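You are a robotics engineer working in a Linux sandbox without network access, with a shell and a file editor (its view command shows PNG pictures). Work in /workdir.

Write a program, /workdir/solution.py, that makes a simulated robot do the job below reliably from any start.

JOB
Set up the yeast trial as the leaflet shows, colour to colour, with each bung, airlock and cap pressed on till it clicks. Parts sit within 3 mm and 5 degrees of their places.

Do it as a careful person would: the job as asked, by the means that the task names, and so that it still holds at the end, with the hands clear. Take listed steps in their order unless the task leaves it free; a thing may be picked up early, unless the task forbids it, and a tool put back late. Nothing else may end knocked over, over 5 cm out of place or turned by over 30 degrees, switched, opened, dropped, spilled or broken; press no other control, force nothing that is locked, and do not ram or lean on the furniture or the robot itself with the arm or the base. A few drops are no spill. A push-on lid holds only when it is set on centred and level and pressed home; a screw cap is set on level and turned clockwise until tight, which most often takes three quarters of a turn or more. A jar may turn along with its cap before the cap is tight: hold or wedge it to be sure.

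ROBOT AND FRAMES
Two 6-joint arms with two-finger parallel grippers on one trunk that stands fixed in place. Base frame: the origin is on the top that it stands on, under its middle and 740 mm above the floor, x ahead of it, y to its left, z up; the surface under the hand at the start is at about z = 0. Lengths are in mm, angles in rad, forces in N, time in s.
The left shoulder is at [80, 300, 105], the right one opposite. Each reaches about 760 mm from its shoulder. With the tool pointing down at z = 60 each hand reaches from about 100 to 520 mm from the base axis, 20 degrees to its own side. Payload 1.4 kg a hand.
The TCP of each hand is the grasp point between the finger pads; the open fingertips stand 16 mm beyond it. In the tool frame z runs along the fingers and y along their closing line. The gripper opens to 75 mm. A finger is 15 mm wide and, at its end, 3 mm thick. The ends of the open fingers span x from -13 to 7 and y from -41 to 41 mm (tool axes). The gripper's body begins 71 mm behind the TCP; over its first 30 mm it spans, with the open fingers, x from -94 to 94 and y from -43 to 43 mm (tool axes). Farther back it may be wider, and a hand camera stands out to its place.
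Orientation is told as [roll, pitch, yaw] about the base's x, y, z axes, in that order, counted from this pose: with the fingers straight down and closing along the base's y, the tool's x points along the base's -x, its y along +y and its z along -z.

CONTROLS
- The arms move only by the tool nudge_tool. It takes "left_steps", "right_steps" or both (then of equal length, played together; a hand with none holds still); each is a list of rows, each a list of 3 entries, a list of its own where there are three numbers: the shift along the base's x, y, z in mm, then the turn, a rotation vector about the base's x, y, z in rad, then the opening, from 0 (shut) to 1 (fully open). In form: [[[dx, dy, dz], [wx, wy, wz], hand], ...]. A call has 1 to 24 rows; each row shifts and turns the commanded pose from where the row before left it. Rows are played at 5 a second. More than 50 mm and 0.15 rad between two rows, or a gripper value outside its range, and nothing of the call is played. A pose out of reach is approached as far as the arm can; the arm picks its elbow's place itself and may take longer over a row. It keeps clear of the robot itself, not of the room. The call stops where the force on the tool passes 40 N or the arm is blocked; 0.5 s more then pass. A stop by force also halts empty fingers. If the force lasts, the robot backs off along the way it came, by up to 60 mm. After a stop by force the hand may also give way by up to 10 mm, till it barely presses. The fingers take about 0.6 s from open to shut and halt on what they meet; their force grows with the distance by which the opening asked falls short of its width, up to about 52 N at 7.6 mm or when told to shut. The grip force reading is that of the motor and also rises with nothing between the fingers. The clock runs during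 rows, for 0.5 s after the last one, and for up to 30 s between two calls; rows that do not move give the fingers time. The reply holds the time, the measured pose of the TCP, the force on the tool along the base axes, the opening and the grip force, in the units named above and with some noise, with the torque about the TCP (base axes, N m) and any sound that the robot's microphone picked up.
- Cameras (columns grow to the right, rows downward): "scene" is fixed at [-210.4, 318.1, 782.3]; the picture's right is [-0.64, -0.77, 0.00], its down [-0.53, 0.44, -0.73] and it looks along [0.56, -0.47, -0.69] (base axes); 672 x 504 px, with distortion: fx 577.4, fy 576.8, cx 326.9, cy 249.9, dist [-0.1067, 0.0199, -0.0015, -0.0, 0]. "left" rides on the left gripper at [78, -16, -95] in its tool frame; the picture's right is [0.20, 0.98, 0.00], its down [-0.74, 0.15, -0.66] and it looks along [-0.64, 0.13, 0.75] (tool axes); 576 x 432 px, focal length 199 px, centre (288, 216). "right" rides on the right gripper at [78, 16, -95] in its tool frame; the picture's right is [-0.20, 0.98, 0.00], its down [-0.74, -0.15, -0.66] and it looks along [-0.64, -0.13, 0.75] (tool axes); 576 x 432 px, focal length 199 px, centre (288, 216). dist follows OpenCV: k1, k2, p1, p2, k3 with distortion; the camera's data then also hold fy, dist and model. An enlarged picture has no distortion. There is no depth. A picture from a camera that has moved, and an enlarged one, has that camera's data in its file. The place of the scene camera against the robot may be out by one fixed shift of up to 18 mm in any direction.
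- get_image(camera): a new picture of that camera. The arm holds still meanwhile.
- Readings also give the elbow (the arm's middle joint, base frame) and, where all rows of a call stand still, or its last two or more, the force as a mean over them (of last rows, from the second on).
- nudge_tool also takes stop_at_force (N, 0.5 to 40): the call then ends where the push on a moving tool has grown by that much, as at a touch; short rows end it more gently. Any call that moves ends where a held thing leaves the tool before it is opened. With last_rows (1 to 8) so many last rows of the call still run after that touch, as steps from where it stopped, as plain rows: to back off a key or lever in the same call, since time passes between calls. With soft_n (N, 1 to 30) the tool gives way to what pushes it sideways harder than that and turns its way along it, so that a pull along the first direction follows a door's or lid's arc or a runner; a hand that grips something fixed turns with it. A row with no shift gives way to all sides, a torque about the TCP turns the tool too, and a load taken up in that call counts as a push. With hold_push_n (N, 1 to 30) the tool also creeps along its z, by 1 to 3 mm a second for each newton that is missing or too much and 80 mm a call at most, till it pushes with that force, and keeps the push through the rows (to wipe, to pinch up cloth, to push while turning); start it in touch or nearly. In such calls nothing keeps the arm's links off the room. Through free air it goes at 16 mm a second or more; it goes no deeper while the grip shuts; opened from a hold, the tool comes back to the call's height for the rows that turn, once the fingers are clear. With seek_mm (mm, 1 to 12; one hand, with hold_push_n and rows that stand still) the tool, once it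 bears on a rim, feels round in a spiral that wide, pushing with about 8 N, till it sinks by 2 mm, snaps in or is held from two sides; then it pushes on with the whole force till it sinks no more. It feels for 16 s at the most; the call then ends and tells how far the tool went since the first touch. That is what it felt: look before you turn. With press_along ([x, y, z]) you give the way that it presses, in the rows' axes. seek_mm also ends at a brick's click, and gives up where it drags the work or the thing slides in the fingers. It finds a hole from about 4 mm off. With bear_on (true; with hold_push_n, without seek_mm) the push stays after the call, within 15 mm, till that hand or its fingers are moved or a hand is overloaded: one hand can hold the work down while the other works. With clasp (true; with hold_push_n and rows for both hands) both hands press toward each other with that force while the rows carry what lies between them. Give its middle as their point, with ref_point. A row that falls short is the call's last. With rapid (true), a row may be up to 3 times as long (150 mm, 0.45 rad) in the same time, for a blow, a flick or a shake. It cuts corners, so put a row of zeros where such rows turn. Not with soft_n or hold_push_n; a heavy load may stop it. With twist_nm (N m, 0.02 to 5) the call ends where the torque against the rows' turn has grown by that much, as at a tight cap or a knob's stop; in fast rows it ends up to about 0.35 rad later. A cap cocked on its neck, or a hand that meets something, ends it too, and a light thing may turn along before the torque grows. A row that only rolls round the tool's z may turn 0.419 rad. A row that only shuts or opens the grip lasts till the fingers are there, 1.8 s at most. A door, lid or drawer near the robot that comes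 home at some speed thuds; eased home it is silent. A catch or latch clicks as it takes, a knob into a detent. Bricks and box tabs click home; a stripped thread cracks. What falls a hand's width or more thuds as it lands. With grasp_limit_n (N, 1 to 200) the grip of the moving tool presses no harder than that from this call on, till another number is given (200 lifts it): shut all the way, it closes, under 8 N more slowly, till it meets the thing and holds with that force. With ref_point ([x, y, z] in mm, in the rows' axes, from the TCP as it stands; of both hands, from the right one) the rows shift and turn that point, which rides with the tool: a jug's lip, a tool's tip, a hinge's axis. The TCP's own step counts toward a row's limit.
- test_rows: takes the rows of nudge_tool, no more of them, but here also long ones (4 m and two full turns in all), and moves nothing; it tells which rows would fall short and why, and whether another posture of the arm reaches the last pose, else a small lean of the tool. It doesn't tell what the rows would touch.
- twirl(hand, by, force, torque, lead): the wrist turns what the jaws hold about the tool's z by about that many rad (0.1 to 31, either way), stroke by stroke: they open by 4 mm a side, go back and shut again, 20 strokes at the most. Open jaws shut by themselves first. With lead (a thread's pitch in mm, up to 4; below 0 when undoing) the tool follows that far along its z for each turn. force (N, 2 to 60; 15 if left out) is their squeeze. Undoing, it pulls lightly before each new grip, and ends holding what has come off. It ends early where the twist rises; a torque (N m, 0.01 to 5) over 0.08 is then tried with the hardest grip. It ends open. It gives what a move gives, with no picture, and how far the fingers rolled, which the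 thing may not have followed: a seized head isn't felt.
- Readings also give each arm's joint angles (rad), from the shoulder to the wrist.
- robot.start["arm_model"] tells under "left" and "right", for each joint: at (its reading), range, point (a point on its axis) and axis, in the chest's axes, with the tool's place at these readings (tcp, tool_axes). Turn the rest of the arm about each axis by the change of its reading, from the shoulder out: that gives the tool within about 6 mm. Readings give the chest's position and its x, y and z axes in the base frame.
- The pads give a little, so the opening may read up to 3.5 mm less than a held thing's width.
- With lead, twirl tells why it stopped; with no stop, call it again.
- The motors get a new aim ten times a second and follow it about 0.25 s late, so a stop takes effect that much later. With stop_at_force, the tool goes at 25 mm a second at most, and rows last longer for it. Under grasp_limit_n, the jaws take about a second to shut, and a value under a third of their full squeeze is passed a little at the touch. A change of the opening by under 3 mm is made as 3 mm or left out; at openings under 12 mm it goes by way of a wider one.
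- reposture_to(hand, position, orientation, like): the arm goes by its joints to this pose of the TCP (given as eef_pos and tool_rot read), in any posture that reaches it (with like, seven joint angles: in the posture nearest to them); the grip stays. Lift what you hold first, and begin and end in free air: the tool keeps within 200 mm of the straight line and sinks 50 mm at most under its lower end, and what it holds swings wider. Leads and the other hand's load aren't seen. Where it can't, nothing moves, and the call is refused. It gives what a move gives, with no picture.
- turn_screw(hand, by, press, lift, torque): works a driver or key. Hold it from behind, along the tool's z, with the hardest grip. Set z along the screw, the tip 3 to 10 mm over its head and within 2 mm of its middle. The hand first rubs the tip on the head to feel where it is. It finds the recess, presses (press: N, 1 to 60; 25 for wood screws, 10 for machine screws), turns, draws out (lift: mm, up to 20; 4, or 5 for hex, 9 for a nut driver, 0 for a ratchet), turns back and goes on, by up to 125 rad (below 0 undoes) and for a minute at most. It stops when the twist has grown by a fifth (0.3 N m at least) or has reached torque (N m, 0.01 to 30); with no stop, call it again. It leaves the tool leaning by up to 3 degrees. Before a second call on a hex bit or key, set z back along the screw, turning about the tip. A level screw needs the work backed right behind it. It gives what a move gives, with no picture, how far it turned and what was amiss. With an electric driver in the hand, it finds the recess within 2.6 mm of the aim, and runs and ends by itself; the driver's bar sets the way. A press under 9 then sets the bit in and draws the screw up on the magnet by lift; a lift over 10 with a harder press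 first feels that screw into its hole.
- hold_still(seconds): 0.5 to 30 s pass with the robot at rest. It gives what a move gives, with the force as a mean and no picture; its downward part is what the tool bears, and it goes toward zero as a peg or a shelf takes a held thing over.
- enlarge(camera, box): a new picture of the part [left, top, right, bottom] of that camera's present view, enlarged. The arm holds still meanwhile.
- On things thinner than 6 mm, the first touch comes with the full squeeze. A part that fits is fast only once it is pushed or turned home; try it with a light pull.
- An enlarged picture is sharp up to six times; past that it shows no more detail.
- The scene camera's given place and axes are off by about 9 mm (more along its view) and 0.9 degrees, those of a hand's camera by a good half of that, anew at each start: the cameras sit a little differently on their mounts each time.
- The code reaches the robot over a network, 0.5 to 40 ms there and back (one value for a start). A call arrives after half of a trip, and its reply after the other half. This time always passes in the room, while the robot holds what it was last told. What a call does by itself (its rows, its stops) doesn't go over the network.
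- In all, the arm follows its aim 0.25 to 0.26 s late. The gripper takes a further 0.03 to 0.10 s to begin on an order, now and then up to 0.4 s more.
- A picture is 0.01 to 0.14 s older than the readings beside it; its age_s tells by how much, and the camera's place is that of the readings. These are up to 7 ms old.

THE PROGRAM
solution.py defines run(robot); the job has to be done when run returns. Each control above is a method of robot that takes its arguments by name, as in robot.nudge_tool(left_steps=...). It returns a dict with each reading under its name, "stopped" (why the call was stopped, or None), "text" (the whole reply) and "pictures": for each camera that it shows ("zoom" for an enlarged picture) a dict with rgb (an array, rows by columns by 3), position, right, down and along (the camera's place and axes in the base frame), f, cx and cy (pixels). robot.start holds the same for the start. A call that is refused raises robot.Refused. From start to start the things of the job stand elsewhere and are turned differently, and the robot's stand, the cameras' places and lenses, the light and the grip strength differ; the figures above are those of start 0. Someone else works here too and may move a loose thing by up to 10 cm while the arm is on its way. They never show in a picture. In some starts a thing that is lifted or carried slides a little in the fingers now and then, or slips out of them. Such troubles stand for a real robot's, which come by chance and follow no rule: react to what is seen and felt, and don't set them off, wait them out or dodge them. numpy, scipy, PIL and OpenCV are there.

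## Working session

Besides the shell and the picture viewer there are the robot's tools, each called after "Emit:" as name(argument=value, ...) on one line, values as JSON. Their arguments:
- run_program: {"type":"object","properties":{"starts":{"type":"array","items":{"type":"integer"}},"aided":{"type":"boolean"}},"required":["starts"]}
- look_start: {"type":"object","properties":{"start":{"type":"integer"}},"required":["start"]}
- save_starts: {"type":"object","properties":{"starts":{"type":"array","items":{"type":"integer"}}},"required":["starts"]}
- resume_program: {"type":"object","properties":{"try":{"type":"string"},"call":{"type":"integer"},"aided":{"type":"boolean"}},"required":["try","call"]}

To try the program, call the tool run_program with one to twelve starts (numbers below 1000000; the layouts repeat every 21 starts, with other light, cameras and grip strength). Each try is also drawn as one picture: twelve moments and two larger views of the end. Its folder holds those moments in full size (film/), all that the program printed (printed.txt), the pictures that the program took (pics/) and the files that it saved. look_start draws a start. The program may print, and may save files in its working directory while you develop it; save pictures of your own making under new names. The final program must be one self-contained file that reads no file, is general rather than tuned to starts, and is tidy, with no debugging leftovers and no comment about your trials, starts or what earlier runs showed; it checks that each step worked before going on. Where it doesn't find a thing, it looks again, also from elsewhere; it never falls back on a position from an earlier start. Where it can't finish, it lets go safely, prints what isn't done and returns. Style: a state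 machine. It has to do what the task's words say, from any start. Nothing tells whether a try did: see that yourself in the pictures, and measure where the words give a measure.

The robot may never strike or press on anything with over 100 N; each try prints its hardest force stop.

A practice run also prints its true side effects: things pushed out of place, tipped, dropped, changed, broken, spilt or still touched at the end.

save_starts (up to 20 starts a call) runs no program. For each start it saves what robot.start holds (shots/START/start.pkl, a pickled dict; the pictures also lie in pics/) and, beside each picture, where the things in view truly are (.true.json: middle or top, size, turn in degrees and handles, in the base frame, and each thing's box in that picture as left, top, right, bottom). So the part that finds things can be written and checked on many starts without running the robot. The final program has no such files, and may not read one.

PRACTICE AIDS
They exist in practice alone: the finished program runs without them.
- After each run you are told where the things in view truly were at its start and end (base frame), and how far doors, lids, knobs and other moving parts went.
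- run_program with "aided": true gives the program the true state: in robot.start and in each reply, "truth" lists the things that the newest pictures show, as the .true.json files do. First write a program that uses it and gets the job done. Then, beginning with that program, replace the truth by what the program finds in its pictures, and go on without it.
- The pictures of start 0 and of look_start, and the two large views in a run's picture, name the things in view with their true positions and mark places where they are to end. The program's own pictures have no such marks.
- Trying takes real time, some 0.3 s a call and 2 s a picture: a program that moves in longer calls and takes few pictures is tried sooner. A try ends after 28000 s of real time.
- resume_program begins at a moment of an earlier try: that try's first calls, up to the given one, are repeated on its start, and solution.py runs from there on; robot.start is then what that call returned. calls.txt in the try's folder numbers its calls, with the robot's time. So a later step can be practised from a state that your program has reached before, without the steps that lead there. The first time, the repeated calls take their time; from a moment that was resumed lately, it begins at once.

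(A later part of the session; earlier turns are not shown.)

Emit:
run_program(starts=[10500,10502,10504,10506,10507,10508,10510,10512,10514,10517], aided=false)

```text
start 10500: the program ran to its end; ended at 1001 s after 804 calls; force stops 0; side effects: none; picture: runs/064_start10500/film.png
truly, at the start (base frame, mm): red trial bottle middle [459.0, -103.0, 64.0], turned -155.0 degrees; yellow trial bottle middle [185.0, -106.0, 64.0], turned 137.0 degrees; blue trial bottle middle [488.0, 103.0, 64.0], turned 128.0 degrees; red bung middle [247.0, 100.0, 14.0], turned 168.0 degrees; red airlock middle [212.0, -272.0, 17.0], turned -2.0 degrees; red dust cap middle [480.0, -287.0, 8.0], turned -167.0 degrees; yellow bung middle [656.0, 113.0, 14.0], turned -74.0 degrees; yellow airlock middle [251.0, -398.0, 17.0], turned -98.0 degrees; yellow dust cap middle [516.0, -564.0, 8.0], turned 90.0 degrees; blue bung middle [485.0, 15.0, 14.0], turned -36.0 degrees; blue airlock middle [125.0, -527.0, 17.0], turned -154.0 degrees; blue dust cap middle [141.0, -388.0, 8.0], turned 52.0 degrees; airlock stand middle [450.0, -490.0, 14.0], turned -90.0 degrees; leaflet middle [657.0, -184.0, 133.0], turned -84.0 degrees
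truly, at the end (base frame, mm): red trial bottle middle [369.0, -104.0, 72.0], turned -154.0 degrees; yellow trial bottle middle [369.0, -200.0, 72.0], turned 63.0 degrees; blue trial bottle middle [372.0, -294.0, 72.0], turned 70.0 degrees; red bung middle [369.0, -104.0, 136.0], turned 116.0 degrees; red airlock middle [369.0, -104.0, 170.0], turned -155.0 degrees; red dust cap middle [369.0, -104.0, 211.0], turned 155.0 degrees; yellow bung middle [369.0, -200.0, 136.0], turned -117.0 degrees; blue bung middle [372.0, -294.0, 136.0], turned -110.0 degrees; airlock stand middle [450.0, -490.0, 14.0], turned -90.0 degrees
The yeast trial is set up.

start 10502: the program ran to its end; ended at 972 s after 779 calls; force stops 0; side effects: none; picture: runs/064_start10502/film.png
truly, at the start (base frame, mm): red trial bottle middle [456.0, -10.0, 64.0], turned -45.0 degrees; yellow trial bottle middle [250.0, -185.0, 64.0], turned 119.0 degrees; blue trial bottle middle [214.0, -46.0, 64.0], turned 63.0 degrees; red bung middle [326.0, 342.0, 14.0], turned -154.0 degrees; red airlock middle [196.0, -400.0, 17.0], turned -99.0 degrees; red dust cap middle [574.0, -419.0, 8.0], turned 177.0 degrees; yellow bung middle [151.0, 36.0, 14.0], turned 180.0 degrees; yellow airlock middle [517.0, -249.0, 17.0], turned -86.0 degrees; yellow dust cap middle [341.0, -312.0, 8.0], turned 80.0 degrees; blue bung middle [456.0, 152.0, 14.0], turned -135.0 degrees; blue airlock middle [489.0, -135.0, 17.0], turned 29.0 degrees; blue dust cap middle [317.0, -436.0, 8.0], turned 72.0 degrees; airlock stand middle [450.0, -390.0, 14.0], turned -90.0 degrees; leaflet middle [676.0, -121.0, 133.0], turned -90.0 degrees
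truly, at the end (base frame, mm): red trial bottle middle [371.0, -4.0, 72.0], turned -19.0 degrees; yellow trial bottle middle [370.0, -100.0, 72.0], turned 100.0 degrees; blue trial bottle middle [369.0, -196.0, 72.0], turned -8.0 degrees; red airlock middle [371.0, -4.0, 170.0], turned -173.0 degrees; red dust cap middle [371.0, -4.0, 211.0], turned -129.0 degrees; yellow bung middle [370.0, -100.0, 136.0], turned 100.0 degrees; yellow airlock middle [370.0, -100.0, 170.0], turned -173.0 degrees; yellow dust cap middle [370.0, -100.0, 211.0], turned 50.0 degrees; blue bung middle [369.0, -196.0, 136.0], turned 172.0 degrees; blue airlock middle [369.0, -196.0, 170.0], turned 136.0 degrees; blue dust cap middle [369.0, -196.0, 211.0], turned 54.0 degrees
The yeast trial is set up.

start 10504: the program ran to its end; ended at 1000 s after 820 calls; force stops 0; side effects: none; picture: runs/064_start10504/film.png
truly, at the start (base frame, mm): red trial bottle middle [473.0, 71.0, 64.0], turned 106.0 degrees; yellow trial bottle middle [254.0, -142.0, 64.0], turned -173.0 degrees; blue trial bottle middle [587.0, 127.0, 64.0], turned 90.0 degrees; red bung middle [280.0, 86.0, 14.0], turned -132.0 degrees; red airlock middle [358.0, -511.0, 17.0], turned -36.0 degrees; red dust cap middle [592.0, -502.0, 8.0], turned 40.0 degrees; yellow airlock middle [264.0, -406.0, 17.0], turned -106.0 degrees; yellow dust cap middle [380.0, -407.0, 8.0], turned -58.0 degrees; blue bung middle [507.0, -153.0, 14.0], turned 39.0 degrees; blue airlock middle [482.0, -318.0, 17.0], turned -34.0 degrees; blue dust cap middle [218.0, -608.0, 8.0], turned 121.0 degrees; airlock stand middle [450.0, -490.0, 14.0], turned -90.0 degrees; leaflet middle [674.0, -200.0, 133.0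], turned -90.0 degrees
truly, at the end (base frame, mm): red trial bottle middle [372.0, -103.0, 72.0], turned 44.0 degrees; yellow trial bottle middle [372.0, -198.0, 72.0], turned 102.0 degrees; blue trial bottle middle [372.0, -293.0, 72.0], turned 102.0 degrees; red bung middle [372.0, -103.0, 136.0], turned 134.0 degrees; red airlock middle [372.0, -103.0, 170.0], turned 149.0 degrees; red dust cap middle [372.0, -103.0, 211.0], turned 82.0 degrees; yellow bung middle [372.0, -198.0, 136.0], turned -168.0 degrees; yellow airlock middle [372.0, -198.0, 170.0], turned 163.0 degrees; yellow dust cap middle [371.0, -198.0, 211.0], turned 7.0 degrees; blue bung middle [372.0, -293.0, 136.0], turned -78.0 degrees; blue airlock middle [372.0, -293.0, 170.0], turned -122.0 degrees; blue dust cap middle [372.0, -293.0, 211.0], turned -131.0 degrees; airlock stand middle [450.0, -490.0, 14.0], turned -90.0 degrees
CARRY: the blue bung cannot be put there the way it is held
CARRY: the blue bung cannot be put there the way it is held
The yeast trial is set up.

start 10506: the program ran to its end; ended at 975 s after 791 calls; force stops 0; side effects: none; picture: runs/064_start10506/film.png
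truly, at the start (base frame, mm): red trial bottle middle [380.0, 233.0, 64.0], turned -47.0 degrees; yellow trial bottle middle [489.0, -40.0, 64.0], turned 38.0 degrees; blue trial bottle middle [285.0, -210.0, 64.0], turned -128.0 degrees; red bung middle [293.0, 156.0, 14.0], turned -103.0 degrees; red airlock middle [472.0, -157.0, 17.0], turned -73.0 degrees; red dust cap middle [443.0, -360.0, 8.0], turned -112.0 degrees; yellow bung middle [268.0, 53.0, 14.0], turned -156.0 degrees; yellow airlock middle [476.0, -230.0, 17.0], turned 132.0 degrees; yellow dust cap middle [509.0, -306.0, 8.0], turned -106.0 degrees; blue bung middle [168.0, 24.0, 14.0], turned 111.0 degrees; blue airlock middle [349.0, -634.0, 17.0], turned -65.0 degrees; blue dust cap middle [300.0, -445.0, 8.0], turned -63.0 degrees; airlock stand middle [450.0, -490.0, 14.0], turned -90.0 degrees; leaflet middle [666.0, -93.0, 133.0], turned -85.0 degrees
truly, at the end (base frame, mm): red trial bottle middle [371.0, -104.0, 72.0], turned 126.0 degrees; yellow trial bottle middle [372.0, -199.0, 72.0], turned 18.0 degrees; blue trial bottle middle [369.0, -294.0, 72.0], turned 172.0 degrees; red bung middle [371.0, -104.0, 136.0], turned 126.0 degrees; red airlock middle [371.0, -104.0, 170.0], turned 162.0 degrees; red dust cap middle [370.0, -104.0, 211.0], turned -16.0 degrees; yellow bung middle [372.0, -199.0, 136.0], turned 108.0 degrees; yellow airlock middle [372.0, -199.0, 170.0], turned 158.0 degrees; yellow dust cap middle [372.0, -199.0, 211.0], turned -124.0 degrees; blue bung middle [369.0, -294.0, 136.0], turned -8.0 degrees; blue airlock middle [369.0, -294.0, 170.0], turned -122.0 degrees; blue dust cap middle [369.0, -294.0, 211.0], turned 27.0 degrees
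The yeast trial is set up.

start 10507: the program ran to its end; ended at 928 s after 740 calls; force stops 0; side effects: none; picture: runs/064_start10507/film.png
truly, at the start (base frame, mm): red trial bottle middle [283.0, 92.0, 64.0], turned -55.0 degrees; yellow trial bottle middle [577.0, 169.0, 64.0], turned -106.0 degrees; blue trial bottle middle [478.0, -13.0, 64.0], turned -9.0 degrees; red bung middle [583.0, 81.0, 14.0], turned -158.0 degrees; red airlock middle [224.0, -328.0, 17.0], turned -113.0 degrees; red dust cap middle [498.0, -630.0, 8.0], turned 2.0 degrees; yellow airlock middle [161.0, -453.0, 17.0], turned -104.0 degrees; yellow dust cap middle [269.0, -365.0, 8.0], turned 69.0 degrees; blue bung middle [422.0, 110.0, 14.0], turned 40.0 degrees; blue airlock middle [360.0, -480.0, 17.0], turned -128.0 degrees; blue dust cap middle [534.0, -504.0, 8.0], turned 139.0 degrees; airlock stand middle [450.0, -490.0, 14.0], turned -90.0 degrees; leaflet middle [671.0, -238.0, 133.0], turned -89.0 degrees
truly, at the end (base frame, mm): yellow trial bottle middle [369.0, -201.0, 72.0], turned 143.0 degrees; blue trial bottle middle [371.0, -294.0, 72.0], turned -85.0 degrees; red bung middle [368.0, -106.0, 136.0], turned 138.0 degrees; red airlock middle [368.0, -106.0, 170.0], turned -179.0 degrees; red dust cap middle [368.0, -106.0, 211.0], turned 66.0 degrees; yellow airlock middle [369.0, -201.0, 170.0], turned 154.0 degrees; yellow dust cap middle [369.0, -201.0, 211.0], turned 37.0 degrees; blue bung middle [371.0, -294.0, 136.0], turned -85.0 degrees; blue airlock middle [371.0, -293.0, 170.0], turned -137.0 degrees; blue dust cap middle [371.0, -293.0, 211.0], turned 150.0 degrees; airlock stand middle [450.0, -490.0, 14.0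], turned -90.0 degrees
The yeast trial is set up.

start 10508: the program ran to its end; ended at 1544 s after 1137 calls; force stops 0; side effects: none; picture: runs/064_start10508/film.png
truly, at the start (base frame, mm): red trial bottle middle [164.0, 26.0, 64.0], turned -115.0 degrees; yellow trial bottle middle [-3.0, 165.0, 64.0], turned -108.0 degrees; blue trial bottle middle [357.0, -39.0, 64.0], turned 169.0 degrees; red bung middle [80.0, -75.0, 14.0], turned -41.0 degrees; red airlock middle [498.0, 200.0, 17.0], turned 139.0 degrees; red dust cap middle [755.0, 243.0, 8.0], turned -24.0 degrees; yellow bung middle [250.0, -140.0, 14.0], turned 160.0 degrees; yellow airlock middle [716.0, -58.0, 17.0], turned 124.0 degrees; yellow dust cap middle [473.0, -41.0, 8.0], turned -65.0 degrees; blue bung middle [333.0, 226.0, 14.0], turned 130.0 degrees; blue airlock middle [415.0, -131.0, 17.0], turned -22.0 degrees; blue dust cap middle [572.0, -34.0, 8.0], turned -148.0 degrees; leaflet middle [403.0, 374.0, 133.0], turned 1.0 degrees; airlock stand middle [690.0, 150.0, 14.0], turned 0.0 degrees
truly, at the end (base frame, mm): red trial bottle middle [307.0, 70.0, 72.0], turned -167.0 degrees; yellow trial bottle middle [401.0, 71.0, 72.0], turned 144.0 degrees; blue trial bottle middle [496.0, 71.0, 72.0], turned -61.0 degrees; red bung middle [307.0, 70.0, 136.0], turned -167.0 degrees; red airlock middle [307.0, 70.0, 170.0], turned 167.0 degrees; red dust cap middle [307.0, 70.0, 211.0], turned -61.0 degrees; yellow bung middle [401.0, 71.0, 136.0], turned 144.0 degrees; yellow airlock middle [401.0, 71.0, 170.0], turned -117.0 degrees; yellow dust cap middle [401.0, 71.0, 211.0], turned 51.0 degrees; blue bung middle [496.0, 71.0, 136.0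], turned 29.0 degrees; blue airlock middle [496.0, 71.0, 170.0], turned 90.0 degrees; blue dust cap middle [496.0, 72.0, 211.0], turned -90.0 degrees; leaflet middle [403.0, 374.0, 133.0], turned 1.0 degrees
CARRY: the yellow airlock cannot be put there the way it is held
CARRY: the yellow airlock cannot be put there the way it is held
CARRY: the left arm was stopped on its way
CARRY: the right arm was stopped on its way
LINE_UP: the yellow airlock lies askew in the hand
APPROACH: the yellow cap is not where it was
The yeast trial is set up.

start 10510: the program ran to its end; ended at 919 s after 754 calls; force stops 0; side effects: none; picture: runs/064_start10510/film.png
truly, at the start (base frame, mm): red trial bottle middle [491.0, -70.0, 64.0], turned -23.0 degrees; yellow trial bottle middle [407.0, 65.0, 64.0], turned 142.0 degrees; blue trial bottle middle [209.0, -161.0, 64.0], turned -105.0 degrees; red bung middle [363.0, 197.0, 14.0], turned 11.0 degrees; red airlock middle [302.0, -344.0, 17.0], turned 115.0 degrees; red dust cap middle [309.0, -559.0, 8.0], turned 111.0 degrees; yellow bung middle [511.0, -150.0, 14.0], turned 45.0 degrees; yellow airlock middle [397.0, -663.0, 17.0], turned 85.0 degrees; yellow dust cap middle [201.0, -243.0, 8.0], turned 40.0 degrees; blue bung middle [484.0, 60.0, 14.0], turned 14.0 degrees; blue airlock middle [536.0, -469.0, 17.0], turned -107.0 degrees; blue dust cap middle [165.0, -376.0, 8.0], turned 36.0 degrees; airlock stand middle [450.0, -490.0, 14.0], turned -90.0 degrees
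truly, at the end (base frame, mm): red trial bottle middle [369.0, -106.0, 72.0], turned -68.0 degrees; yellow trial bottle middle [369.0, -199.0, 72.0], turned 65.0 degrees; blue trial bottle middle [370.0, -294.0, 72.0], turned -159.0 degrees; red bung middle [369.0, -106.0, 136.0], turned -68.0 degrees; red airlock middle [369.0, -106.0, 170.0], turned 170.0 degrees; red dust cap middle [368.0, -106.0, 211.0], turned 153.0 degrees; yellow bung middle [369.0, -199.0, 136.0], turned -115.0 degrees; yellow airlock middle [369.0, -199.0, 170.0], turned 152.0 degrees; yellow dust cap middle [369.0, -199.0, 211.0], turned 106.0 degrees; blue bung middle [370.0, -294.0, 136.0], turned -69.0 degrees; blue airlock middle [370.0, -294.0, 170.0], turned -125.0 degrees; blue dust cap middle [370.0, -294.0, 211.0], turned 164.0 degrees
The yeast trial is set up.

start 10512: the program ran to its end; ended at 905 s after 730 calls; force stops 0; side effects: none; picture: runs/064_start10512/film.png
truly, at the start (base frame, mm): red trial bottle middle [331.0, 31.0, 64.0], turned -38.0 degrees; yellow trial bottle middle [480.0, -86.0, 64.0], turned 168.0 degrees; blue trial bottle middle [304.0, 136.0, 64.0], turned -135.0 degrees; red bung middle [254.0, -40.0, 14.0], turned 5.0 degrees; red airlock middle [343.0, -649.0, 17.0], turned 17.0 degrees; red dust cap middle [471.0, -287.0, 8.0], turned -90.0 degrees; yellow bung middle [251.0, -356.0, 14.0], turned 16.0 degrees; yellow airlock middle [365.0, -438.0, 17.0], turned 46.0 degrees; yellow dust cap middle [532.0, -444.0, 8.0], turned -54.0 degrees; blue bung middle [190.0, 57.0, 14.0], turned 60.0 degrees; blue airlock middle [173.0, -524.0, 17.0], turned -59.0 degrees; blue dust cap middle [460.0, -348.0,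 8.0], turned -10.0 degrees; airlock stand middle [450.0, -490.0, 14.0], turned -90.0 degrees; leaflet middle [650.0, -168.0, 133.0], turned -91.0 degrees
truly, at the end (base frame, mm): red trial bottle middle [369.0, -103.0, 72.0], turned -70.0 degrees; yellow trial bottle middle [371.0, -199.0, 72.0], turned 127.0 degrees; blue trial bottle middle [369.0, -294.0, 72.0], turned 115.0 degrees; red bung middle [369.0, -103.0, 136.0], turned -70.0 degrees; red airlock middle [368.0, -104.0, 170.0], turned 160.0 degrees; red dust cap middle [368.0, -104.0, 211.0], turned -163.0 degrees; yellow bung middle [371.0, -199.0, 136.0], turned -53.0 degrees; yellow airlock middle [371.0, -199.0, 170.0], turned 154.0 degrees; yellow dust cap middle [371.0, -199.0, 211.0], turned -21.0 degrees; blue bung middle [369.0, -294.0, 136.0], turned -65.0 degrees; blue airlock middle [369.0, -294.0, 170.0], turned -122.0 degrees; blue dust cap middle [369.0, -294.0, 211.0], turned -24.0 degrees
The yeast trial is set up.

start 10514: the program ran to its end; ended at 1125 s after 882 calls; force stops 0; side effects: none; picture: runs/064_start10514/film.png
truly, at the start (base frame, mm): red trial bottle middle [296.0, -161.0, 64.0], turned 119.0 degrees; yellow trial bottle middle [655.0, 77.0, 64.0], turned 174.0 degrees; blue trial bottle middle [534.0, 64.0, 64.0], turned 16.0 degrees; red bung middle [249.0, 87.0, 14.0], turned -175.0 degrees; red airlock middle [517.0, -496.0, 17.0], turned 91.0 degrees; red dust cap middle [383.0, -691.0, 8.0], turned -47.0 degrees; yellow bung middle [368.0, 51.0, 14.0], turned -174.0 degrees; yellow airlock middle [203.0, -571.0, 17.0], turned 147.0 degrees; yellow dust cap middle [111.0, -434.0, 8.0], turned -124.0 degrees; blue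 bung middle [391.0, 172.0, 14.0], turned 131.0 degrees; blue airlock middle [228.0, -286.0, 17.0], turned 118.0 degrees; blue dust cap middle [492.0, -248.0, 8.0], turned 13.0 degrees; airlock stand middle [450.0, -490.0, 14.0], turned -90.0 degrees; leaflet middle [657.0, -204.0, 133.0], turned -85.0 degrees
truly, at the end (base frame, mm): red trial bottle middle [371.0, -106.0, 72.0], turned 99.0 degrees; yellow trial bottle middle [371.0, -200.0, 72.0], turned -178.0 degrees; blue trial bottle middle [371.0, -294.0, 72.0], turned -149.0 degrees; red dust cap middle [371.0, -106.0, 211.0], turned 40.0 degrees; yellow bung middle [371.0, -200.0, 136.0], turned 93.0 degrees; yellow dust cap middle [371.0, -200.0, 211.0], turned -152.0 degrees; blue bung middle [371.0, -294.0, 136.0], turned -59.0 degrees; blue airlock middle [371.0, -294.0, 170.0], turned -138.0 degrees; blue dust cap middle [371.0, -293.0, 211.0], turned -59.0 degrees; airlock stand middle [450.0, -490.0, 14.0], turned -90.0 degrees
The yeast trial is set up.

start 10517: the program ran to its end; ended at 881 s after 697 calls; force stops 0; side effects: none; picture: runs/064_start10517/film.png
truly, at the start (base frame, mm): red trial bottle middle [131.0, -61.0, 64.0], turned 109.0 degrees; yellow trial bottle middle [579.0, 97.0, 64.0], turned 177.0 degrees; blue trial bottle middle [368.0, 166.0, 64.0], turned -6.0 degrees; red bung middle [232.0, 38.0, 14.0], turned 144.0 degrees; red dust cap middle [383.0, -652.0, 8.0], turned -35.0 degrees; yellow bung middle [367.0, 36.0, 14.0], turned -126.0 degrees; yellow airlock middle [253.0, -433.0, 17.0], turned -41.0 degrees; yellow dust cap middle [153.0, -538.0, 8.0], turned -28.0 degrees; blue bung middle [79.0, 133.0, 14.0], turned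 152.0 degrees; blue airlock middle [435.0, -264.0, 17.0], turned 62.0 degrees; blue dust cap middle [197.0, -175.0, 8.0], turned -37.0 degrees; airlock stand middle [400.0, -490.0, 14.0], turned -90.0 degrees; leaflet middle [629.0, -173.0, 133.0], turned -89.0 degrees
truly, at the end (base frame, mm): red trial bottle middle [321.0, -104.0, 72.0], turned 68.0 degrees; yellow trial bottle middle [320.0, -199.0, 72.0], turned 167.0 degrees; blue trial bottle middle [318.0, -293.0, 72.0], turned -105.0 degrees; red bung middle [321.0, -104.0, 136.0], turned 68.0 degrees; red airlock middle [321.0, -104.0, 170.0], turned 172.0 degrees; red dust cap middle [321.0, -104.0, 211.0], turned 47.0 degrees; yellow bung middle [320.0, -199.0, 136.0], turned 167.0 degrees; yellow airlock middle [320.0, -199.0, 170.0], turned 156.0 degrees; yellow dust cap middle [320.0, -199.0, 211.0], turned -9.0 degrees; blue bung middle [318.0, -293.0, 136.0], turned -15.0 degrees; blue airlock middle [318.0, -293.0, 170.0], turned -136.0 degrees; blue dust cap middle [319.0, -293.0, 211.0], turned -13.0 degrees; airlock stand middle [400.0, -490.0, 14.0], turned -90.0 degrees
The yeast trial is set up.
```

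View /workdir/runs/064_start10500/film.png

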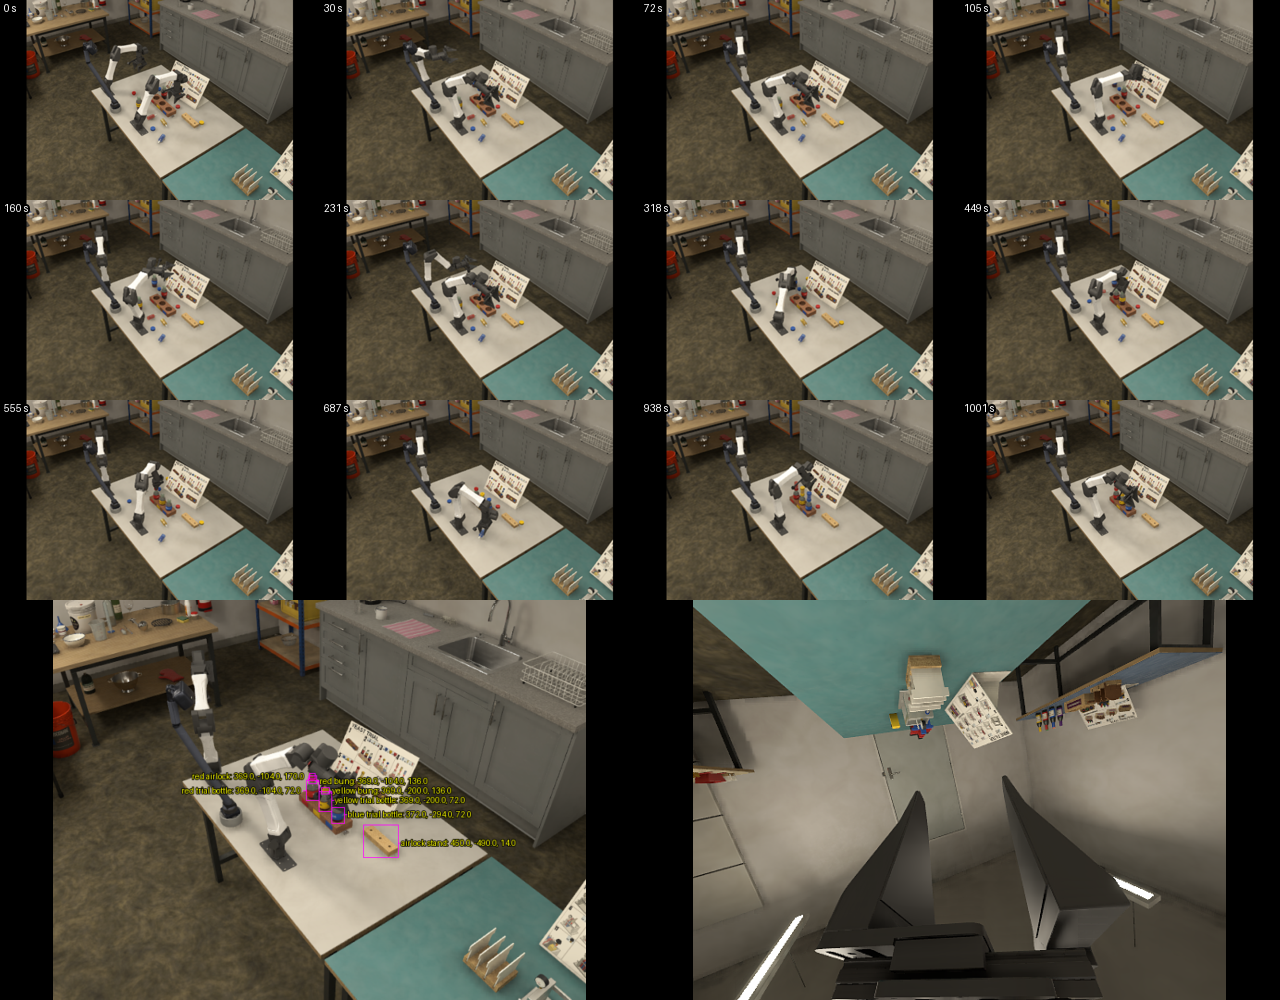

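View /workdir/runs/064_start10508/film.png

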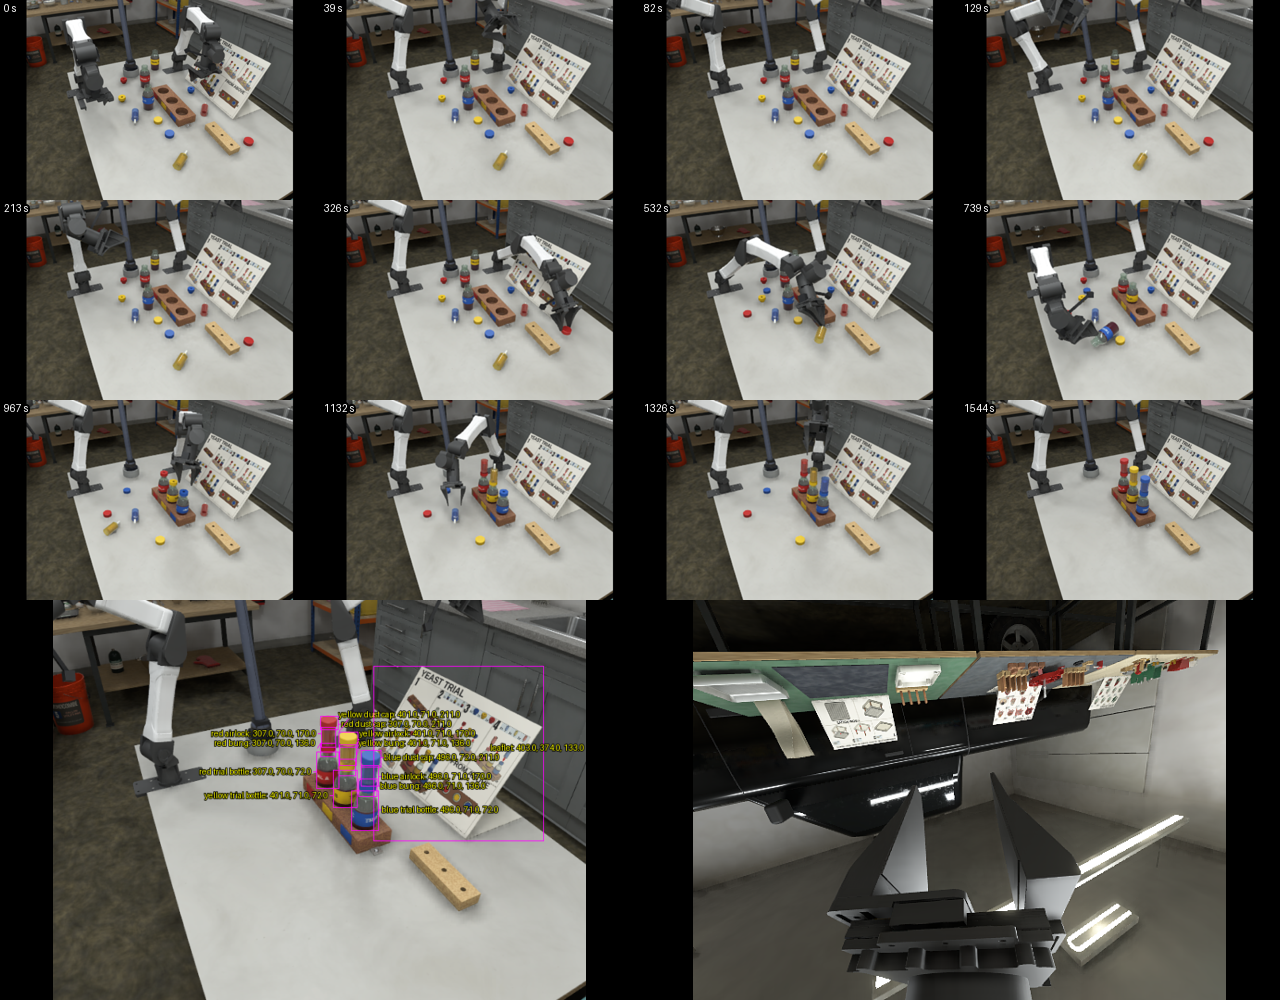

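```bash
cd /workdir && ls runs/064_start10500 runs/064_start10500/film && head -c 900 runs/064_start10500/calls.txt; echo; for d in runs/064_*; do echo "$d: $(grep -i -o -E 'heard[^|]{0,60}' $d/calls.txt | sed 's/[0-9.]\+//g' | sort | uniq -c | tr '\n' ';')"; done; ls tmp/*.py | tail -80 | tr '\n' ' '
```

```text
runs/064_start10500:
calls.txt
film
film.png
pics
printed.txt
solution.py

runs/064_start10500/film:
00_0s.png
01_30s.png
02_72s.png
03_105s.png
04_160s.png
05_231s.png
06_318s.png
07_449s.png
08_555s.png
09_687s.png
10_938s.png
11_1001s.png
1 0.1 s test_rows
2 3.0 s nudge_tool
3 3.0 s test_rows
4 6.0 s nudge_tool
5 6.1 s test_rows
6 9.0 s nudge_tool
7 9.4 s test_rows
8 12.3 s nudge_tool
9 12.4 s get_image
10 12.4 s test_rows
11 16.2 s nudge_tool
12 16.2 s get_image
13 16.4 s test_rows
14 21.7 s nudge_tool
15 21.7 s test_rows
16 23.7 s nudge_tool
17 23.7 s get_image
18 23.9 s test_rows
19 26.6 s nudge_tool
20 26.6 s get_image
21 26.7 s test_rows
22 30.4 s nudge_tool
23 30.4 s get_image
24 30.5 s test_rows
25 32.9 s nudge_tool
26 32.9 s get_image
27 33.0 s test_rows
28 38.3 s nudge_tool
29 38.3 s test_rows
30 41.4 s nudge_tool
31 41.4 s get_image
32 41.8 s test_rows
33 45.1 s nudge_tool
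34 45.1 s get_image
35 45.3 s test_rows
36 50.1 s nudge_tool
37 50.1 s get_image
38 50.7 s test_rows
39 56.0 s nudge_tool
40 56.0 s test_rows
41 60.2 s nudge_tool
42 60.2 s get_image
43 60.4 s test_rows
44 64.0 s nudge_tool
45 64.0 s get_image
runs/064_start10500: 
runs/064_start10502: 
runs/064_start10504: 
runs/064_start10506: 
runs/064_start10507: 
runs/064_start10508: 
runs/064_start10510: 
runs/064_start10512: 
runs/064_start10514: 
runs/064_start10517: 
tmp/e1.py tmp/e2.py tmp/e3.py tmp/ed.py tmp/ends.py tmp/f1.py tmp/fake.py tmp/final_041.py tmp/final_047.py tmp/final_048.py tmp/final_053.py tmp/final_060.py tmp/fl.py tmp/fr.py tmp/g1.py tmp/g2.py tmp/g3.py tmp/g4.py tmp/inspect_end.py tmp/j1.py tmp/j2.py tmp/j3.py tmp/j4.py tmp/j5.py tmp/k1.py tmp/k2.py tmp/last.py tmp/last2.py tmp/lay.py tmp/lib_mc.py tmp/lint.py tmp/map.py tmp/mc.py tmp/ms.py tmp/ms_r.py tmp/mv.py tmp/n1.py tmp/n2.py tmp/n3.py tmp/n4.py tmp/n5.py tmp/n6.py tmp/n7.py tmp/p1.py tmp/plot.py tmp/q.py tmp/q1.py tmp/q10.py tmp/q2.py tmp/q3.py tmp/q4.py tmp/q5.py tmp/q6.py tmp/q7.py tmp/q8.py tmp/q9.py tmp/r1.py tmp/r2.py tmp/replay.py tmp/rp2.py tmp/rt.py tmp/s1.py tmp/s2.py tmp/s3.py tmp/s4.py tmp/s5.py tmp/sel.py tmp/sh.py tmp/sl.py tmp/stem1.py tmp/sv.py tmp/t1.py tmp/t2.py tmp/t3.py tmp/t4.py tmp/t5.py tmp/t6.py tmp/t7.py tmp/tr.py tmp/w.py 
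```

```bash
cd /workdir && ls runs/064_start10508/film; cat tmp/last.py | head -40; echo ------; cat tmp/last2.py | head -40; echo -----; awk '$2>690 && $2<800' runs/064_start10508/calls.txt | tr '\n' ';'; ls runs/064_start10508/pics | wc -l; ls runs/064_start10508/pics | sed -n 1,12p
```

```text
00_0s.png
01_39s.png
02_82s.png
03_129s.png
04_213s.png
05_326s.png
06_532s.png
07_739s.png
08_967s.png
09_1132s.png
10_1326s.png
11_1544s.png
import sys,glob,cv2,numpy as np
n=int(sys.argv[1]);w=1440//n
rows=[]
for d in sys.argv[2:]:
    fs=sorted((int(f.split('/')[-1].split('_')[0]),f) for f in glob.glob(f'/workdir/runs/{d}/pics/*.png'))[-n:]
    ims=[]
    for k,f in fs:
        im=cv2.resize(cv2.imread(f),(w,w*3//4),interpolation=cv2.INTER_AREA);cv2.putText(im,d[-4:]+' '+f.split('/')[-1][:-4],(2,12),0,.45,(0,255,255),1);ims.append(im)
    rows.append(np.hstack(ims))
cv2.imwrite('/workdir/tmp/mo.png',np.vstack(rows))
------
import sys,glob,cv2,numpy as np
d,n,out=sys.argv[1],int(sys.argv[2]),sys.argv[3];w=180
fs=sorted((int(f.split('/')[-1].split('_')[0]),f) for f in glob.glob(f'/workdir/runs/{d}/pics/*.png'))[-n:]
ims=[]
for k,f in fs:
    im=cv2.resize(cv2.imread(f),(w,w*3//4),interpolation=cv2.INTER_AREA);cv2.putText(im,f.split('/')[-1][:-4],(2,12),0,.45,(0,255,255),1);ims.append(im)
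while len(ims)%8: ims.append(ims[0]*0)
cv2.imwrite(out,np.vstack([np.hstack(ims[i:i+8]) for i in range(0,len(ims),8)]))
-----
429 690.4 s nudge_tool;430 690.4 s test_rows;431 691.1 s nudge_tool;432 692.0 s nudge_tool;433 692.1 s test_rows;434 693.6 s nudge_tool;435 693.6 s enlarge;436 695.4 s test_rows;437 700.8 s nudge_tool;438 700.8 s test_rows;439 702.9 s nudge_tool;440 702.9 s test_rows;441 703.7 s nudge_tool;442 703.7 s enlarge;443 704.4 s test_rows;444 705.5 s nudge_tool;445 705.5 s enlarge;446 706.5 s test_rows;447 708.2 s nudge_tool;448 708.3 s test_rows;449 710.8 s nudge_tool;450 710.8 s test_rows;451 713.3 s nudge_tool;452 714.9 s nudge_tool;453 714.9 s test_rows;454 716.4 s nudge_tool;455 716.4 s enlarge;456 717.3 s test_rows;457 721.2 s nudge_tool;458 722.4 s nudge_tool;459 722.4 s test_rows;460 724.0 s nudge_tool;461 724.6 s test_rows;462 729.0 s nudge_tool;463 729.0 s get_image;464 729.1 s test_rows;465 731.8 s nudge_tool;466 731.8 s get_image;467 731.9 s test_rows;468 735.4 s nudge_tool;469 735.4 s get_image;470 736.5 s test_rows;471 739.2 s nudge_tool;472 739.3 s test_rows;473 740.2 s nudge_tool;474 740.2 s enlarge;475 741.1 s test_rows;476 742.3 s nudge_tool;477 742.3 s enlarge;478 743.0 s test_rows;479 744.7 s nudge_tool;480 744.8 s test_rows;481 747.3 s nudge_tool;482 747.3 s test_rows;483 749.8 s nudge_tool;484 749.9 s test_rows;485 752.4 s nudge_tool;486 753.7 s nudge_tool;487 753.8 s test_rows;488 755.4 s nudge_tool;489 755.4 s enlarge;490 756.6 s test_rows;491 761.9 s nudge_tool;492 761.9 s test_rows;493 764.9 s nudge_tool;494 764.9 s enlarge;495 765.9 s test_rows;496 767.0 s nudge_tool;497 767.1 s test_rows;498 769.6 s nudge_tool;499 769.6 s test_rows;500 772.1 s nudge_tool;501 772.2 s test_rows;502 774.7 s nudge_tool;503 774.7 s enlarge;504 775.6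 s test_rows;505 777.8 s nudge_tool;506 777.8 s test_rows;507 780.5 s nudge_tool;508 780.6 s test_rows;509 781.5 s nudge_tool;510 782.4 s nudge_tool;511 782.5 s test_rows;512 784.0 s nudge_tool;513 784.0 s enlarge;514 788.9 s test_rows;515 794.3 s nudge_tool;516 794.3 s test_rows;517 796.2 s nudge_tool;518 796.9 s test_rows;438
000_left.json
000_left.png
000_right.json
000_right.png
000_scene.json
000_scene.png
011_left.json
011_left.png
014_left.json
014_left.png
020_left.json
020_left.png
```

View /workdir/runs/064_start10508/film/07_739s.png

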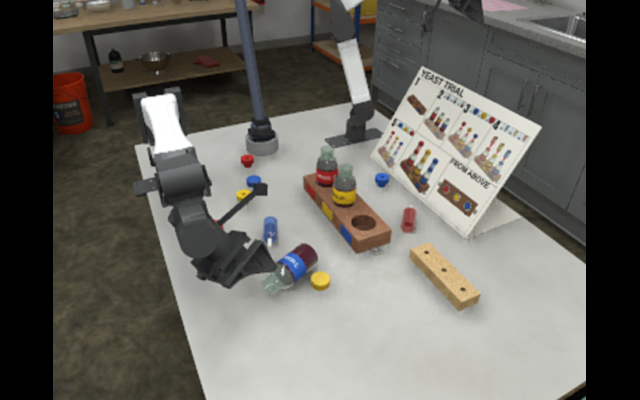

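```bash
cd /workdir && cat > tmp/rng.py <<'E'
import sys,glob,cv2,numpy as np
d,a,b,out=sys.argv[1],int(sys.argv[2]),int(sys.argv[3]),sys.argv[4];w=int(sys.argv[5]) if len(sys.argv)>5 else 360
n=1440//w
fs=[x for x in sorted((int(f.split('/')[-1].split('_')[0]),f) for f in glob.glob(f'/workdir/runs/{d}/pics/*.png')) if a<=x[0]<=b]
ims=[]
for k,f in fs:
    im=cv2.resize(cv2.imread(f),(w,w*3//4),interpolation=cv2.INTER_AREA);cv2.putText(im,f.split('/')[-1][:-4],(2,14),0,.5,(0,255,255),1);ims.append(im)
while len(ims)%n: ims.append(ims[0]*0)
cv2.imwrite(out,np.vstack([np.hstack(ims[i:i+n]) for i in range(0,len(ims),n)]))
E
./py tmp/rng.py 064_start10508 436 515 tmp/r10508.png 360; cat runs/064_start10508/printed.txt; grep -n "'bottle'" -A8 solution.py | sed -n 1,30p
```

```text
CARRY: the yellow airlock cannot be put there the way it is held
CARRY: the yellow airlock cannot be put there the way it is held
CARRY: the left arm was stopped on its way
CARRY: the right arm was stopped on its way
LINE_UP: the yellow airlock lies askew in the hand
APPROACH: the yellow cap is not where it was
The yeast trial is set up.
360:KINDS = ('bottle', 'bung', 'airlock', 'cap')
361-
362-
363-def rings(*profile):
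364-    """Points on circles (radius, height) about z."""
365-    around = np.linspace(0, 2 * np.pi, 48, endpoint=False)
366-    return np.vstack([np.c_[r * np.cos(around), r * np.sin(around), np.full(48, z)]
367-                      for r, z in profile])
368-
--
407:    'bottle': Shape(
408-        drums((0, 96, 28), (96, 102, 25.5), (102, 107, 21), (107, 128, 17.4)),
409-        [rings((28.2, 42), (28.2, 78.4))], 60,
410-        ([(28.2, 42), (28.2, 78.2)], [(17.4, 107), (17.4, 128), (14, 128)]),
411-        ([(27.9, 82.1)], [(13.3, 107)], [(13.3, 127.1)]),
412-        shown=(0.4, 0), width=35, grips=((119, -1, 7),), far_grips=[(35, (119, -1, 11))],
413-        squeeze=50, sinks=32),
414-    'bung': Shape(
415-        drums((0, 14, 13), (14, 28, 19)),
--
590:        if thing.kind == 'bottle':
591-            facing = ((apply(inverse(pose), view.eye) - piece[:48]) * piece[:48])[:, :2].sum(1) > 0
592-            arc = np.roll(np.arange(48), -np.argmin(facing))
593-            order = np.r_[arc[facing[arc]], 48 + arc[facing[arc]][::-1]]
594-        else:
595-            order = cv2.convexHull(view.project(points)[0].astype(np.float32), returnPoints=False)
596-        polygons.append(points[order.ravel()])
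597-    flats = [view.project(polygon)[0] for polygon in polygons]
598-    points, normals = np.zeros((0, 3)), np.zeros((0, 2))
--
```

View /workdir/tmp/r10508.png

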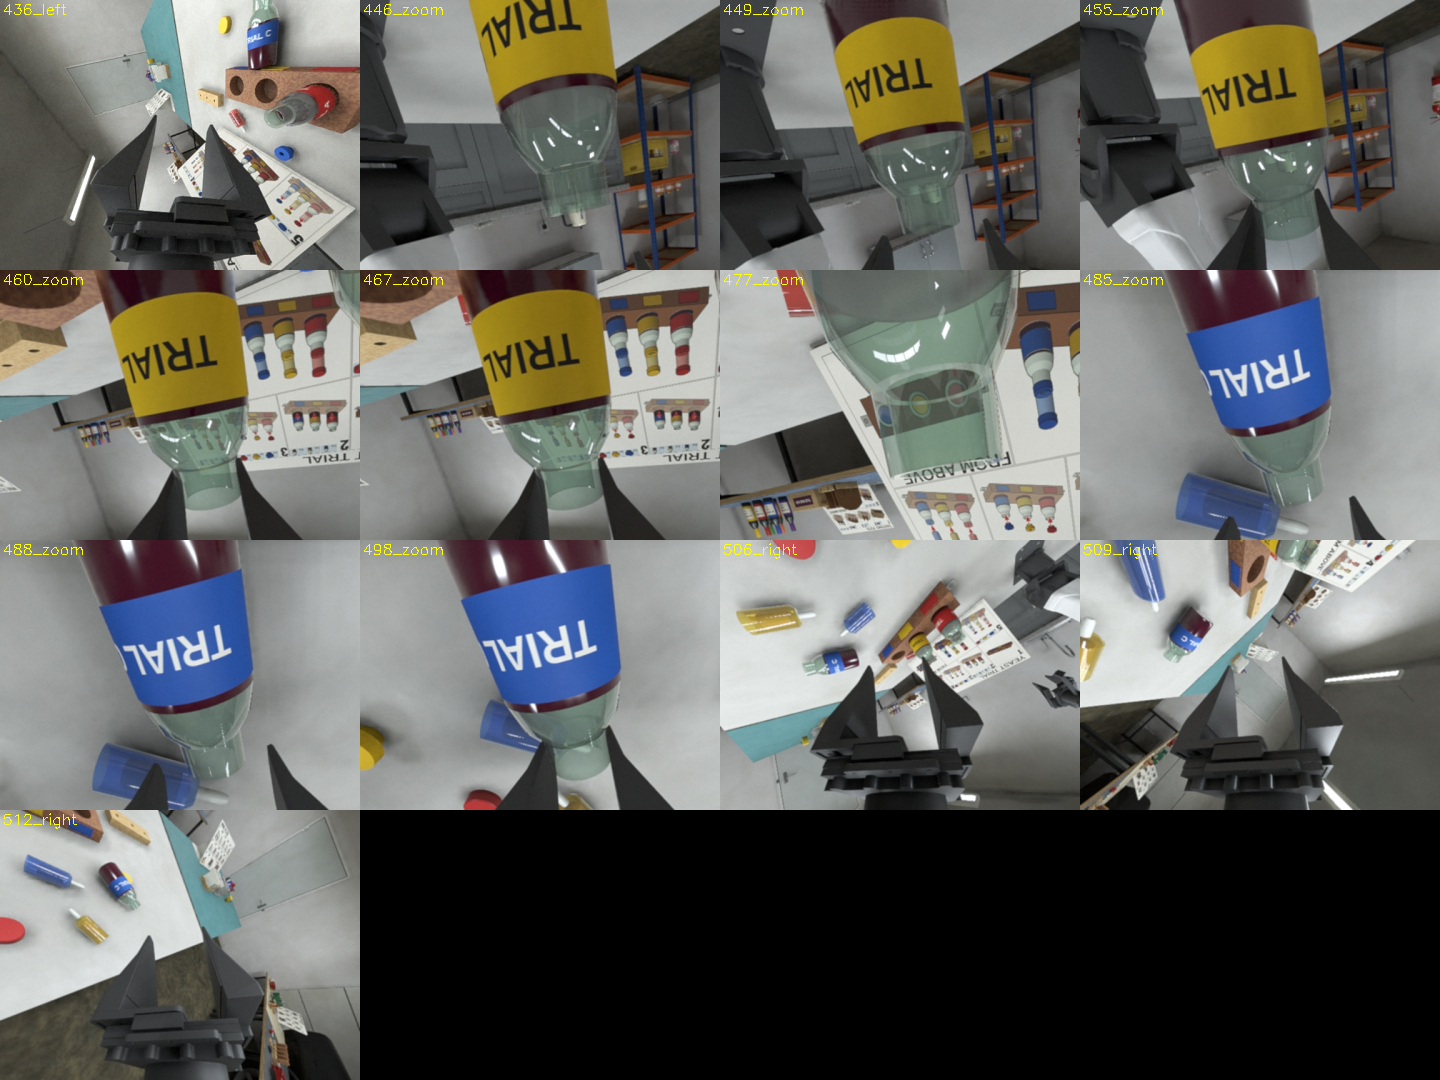

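```bash
cd /workdir && for d in runs/060_* runs/064_*; do echo "== $d: $(cat $d/printed.txt | tr '\n' '|')"; ls $d/pics | grep -E '_(left|right).png' | sed 's/_.*//' | sort -n | awk '{g=$1-p; if (g>25) printf "\n   from %d", $1; p=$1; last=$1} END{print " ... last", last}' | tr -d '\n'; echo; done
```

```text
== runs/060_start8416: LIFT: the blue bottle did not come away|CARRY: the right arm was stopped on its way|APPROACH: the left arm cannot reach there|APPROACH: the left arm cannot reach there|APPROACH: the blue cap is not where it was|APPROACH: the blue cap is not where it was|The yeast trial is set up.|
   from 358   from 406   from 1036 ... last 1073
== runs/060_start9451: The yeast trial is set up.|
 ... last 191
== runs/060_start9453: The yeast trial is set up.|
 ... last 207
== runs/060_start9455: The yeast trial is set up.|
 ... last 214
== runs/060_start9458: GRIP: the fingers missed the yellow airlock|GRIP: the fingers missed the yellow airlock|GRIP: the right arm met something|GRIP: the fingers missed the yellow airlock|GRIP: the left arm met something|Not in place: yellow airlock, yellow cap|
   from 321   from 801   from 856   from 1031 ... last 1051
== runs/060_start9459: CARRY: the left arm was stopped on its way|The yeast trial is set up.|
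   from 445 ... last 499
== runs/060_start9461: CARRY: the yellow airlock cannot be put there the way it is held|GRIP: the fingers missed the blue airlock|APPROACH: the red airlock is not where it was|The yeast trial is set up.|
   from 262   from 754 ... last 808
== runs/060_start9463: CARRY: the right arm was stopped on its way|The yeast trial is set up.|
   from 827 ... last 835
== runs/060_start9465: The yeast trial is set up.|
 ... last 194
== runs/060_start9466: The yeast trial is set up.|
 ... last 190
== runs/060_start9468: The yeast trial is set up.|
 ... last 252
== runs/060_start9470: The yeast trial is set up.|
 ... last 195
== runs/064_start10500: The yeast trial is set up.|
 ... last 191
== runs/064_start10502: The yeast trial is set up.|
 ... last 192
== runs/064_start10504: CARRY: the blue bung cannot be put there the way it is held|CARRY: the blue bung cannot be put there the way it is held|The yeast trial is set up.|
 ... last 190
== runs/064_start10506: The yeast trial is set up.|
 ... last 195
== runs/064_start10507: The yeast trial is set up.|
 ... last 196
== runs/064_start10508: CARRY: the yellow airlock cannot be put there the way it is held|CARRY: the yellow airlock cannot be put there the way it is held|CARRY: the left arm was stopped on its way|CARRY: the right arm was stopped on its way|LINE_UP: the yellow airlock lies askew in the hand|APPROACH: the yellow cap is not where it was|The yeast trial is set up.|
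   from 275   from 426   from 506   from 1026 ... last 1034
== runs/064_start10510: The yeast trial is set up.|
 ... last 202
== runs/064_start10512: The yeast trial is set up.|
 ... last 190
== runs/064_start10514: The yeast trial is set up.|
 ... last 200
== runs/064_start10517: The yeast trial is set up.|
 ... last 187
```

```bash
cd /workdir && ./py tmp/rng.py 064_start10508 375 446 tmp/r10508b.png 288
```

```text
(no output)
```

View /workdir/tmp/r10508b.png

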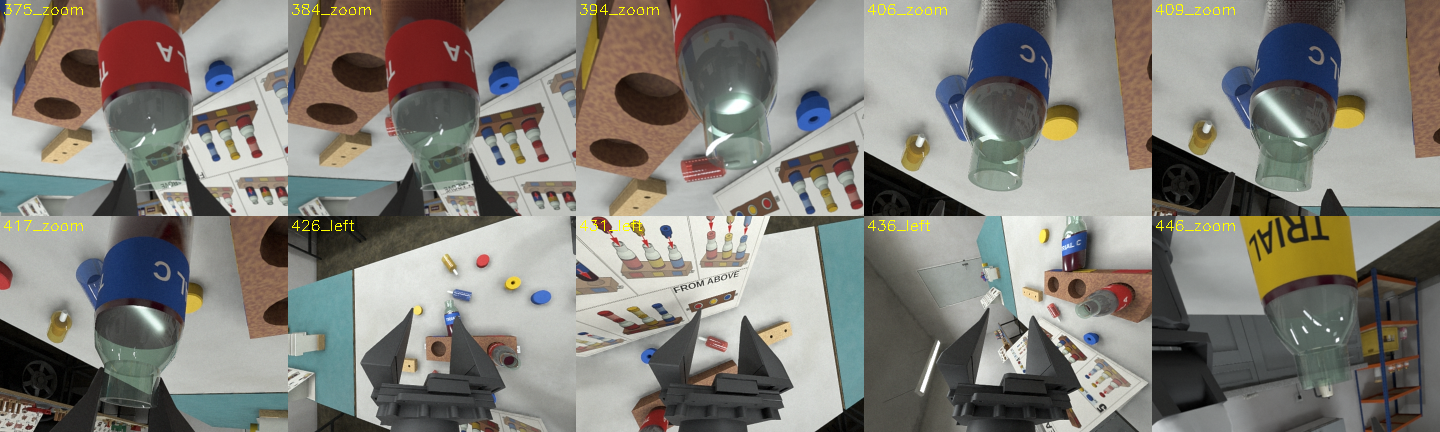

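```bash
cd /workdir && ./py tmp/rng.py 060_start8416 335 425 tmp/ra.png 240; ./py tmp/rng.py 060_start9459 420 475 tmp/rb.png 240; ./py tmp/rng.py 060_start9463 800 860 tmp/rc.png 240; ./py - <<'E'
import cv2,numpy as np
ims=[]
for n,t in zip('abc',('8416','9459','9463')):
    bar=np.zeros((22,1440,3),np.uint8);cv2.putText(bar,t,(4,16),0,.6,(255,255,255),1)
    ims+=[bar,cv2.imread(f'/workdir/tmp/r{n}.png')]
cv2.imwrite('/workdir/tmp/rabc.png',np.vstack(ims))
E
```

```text
(no output)
```

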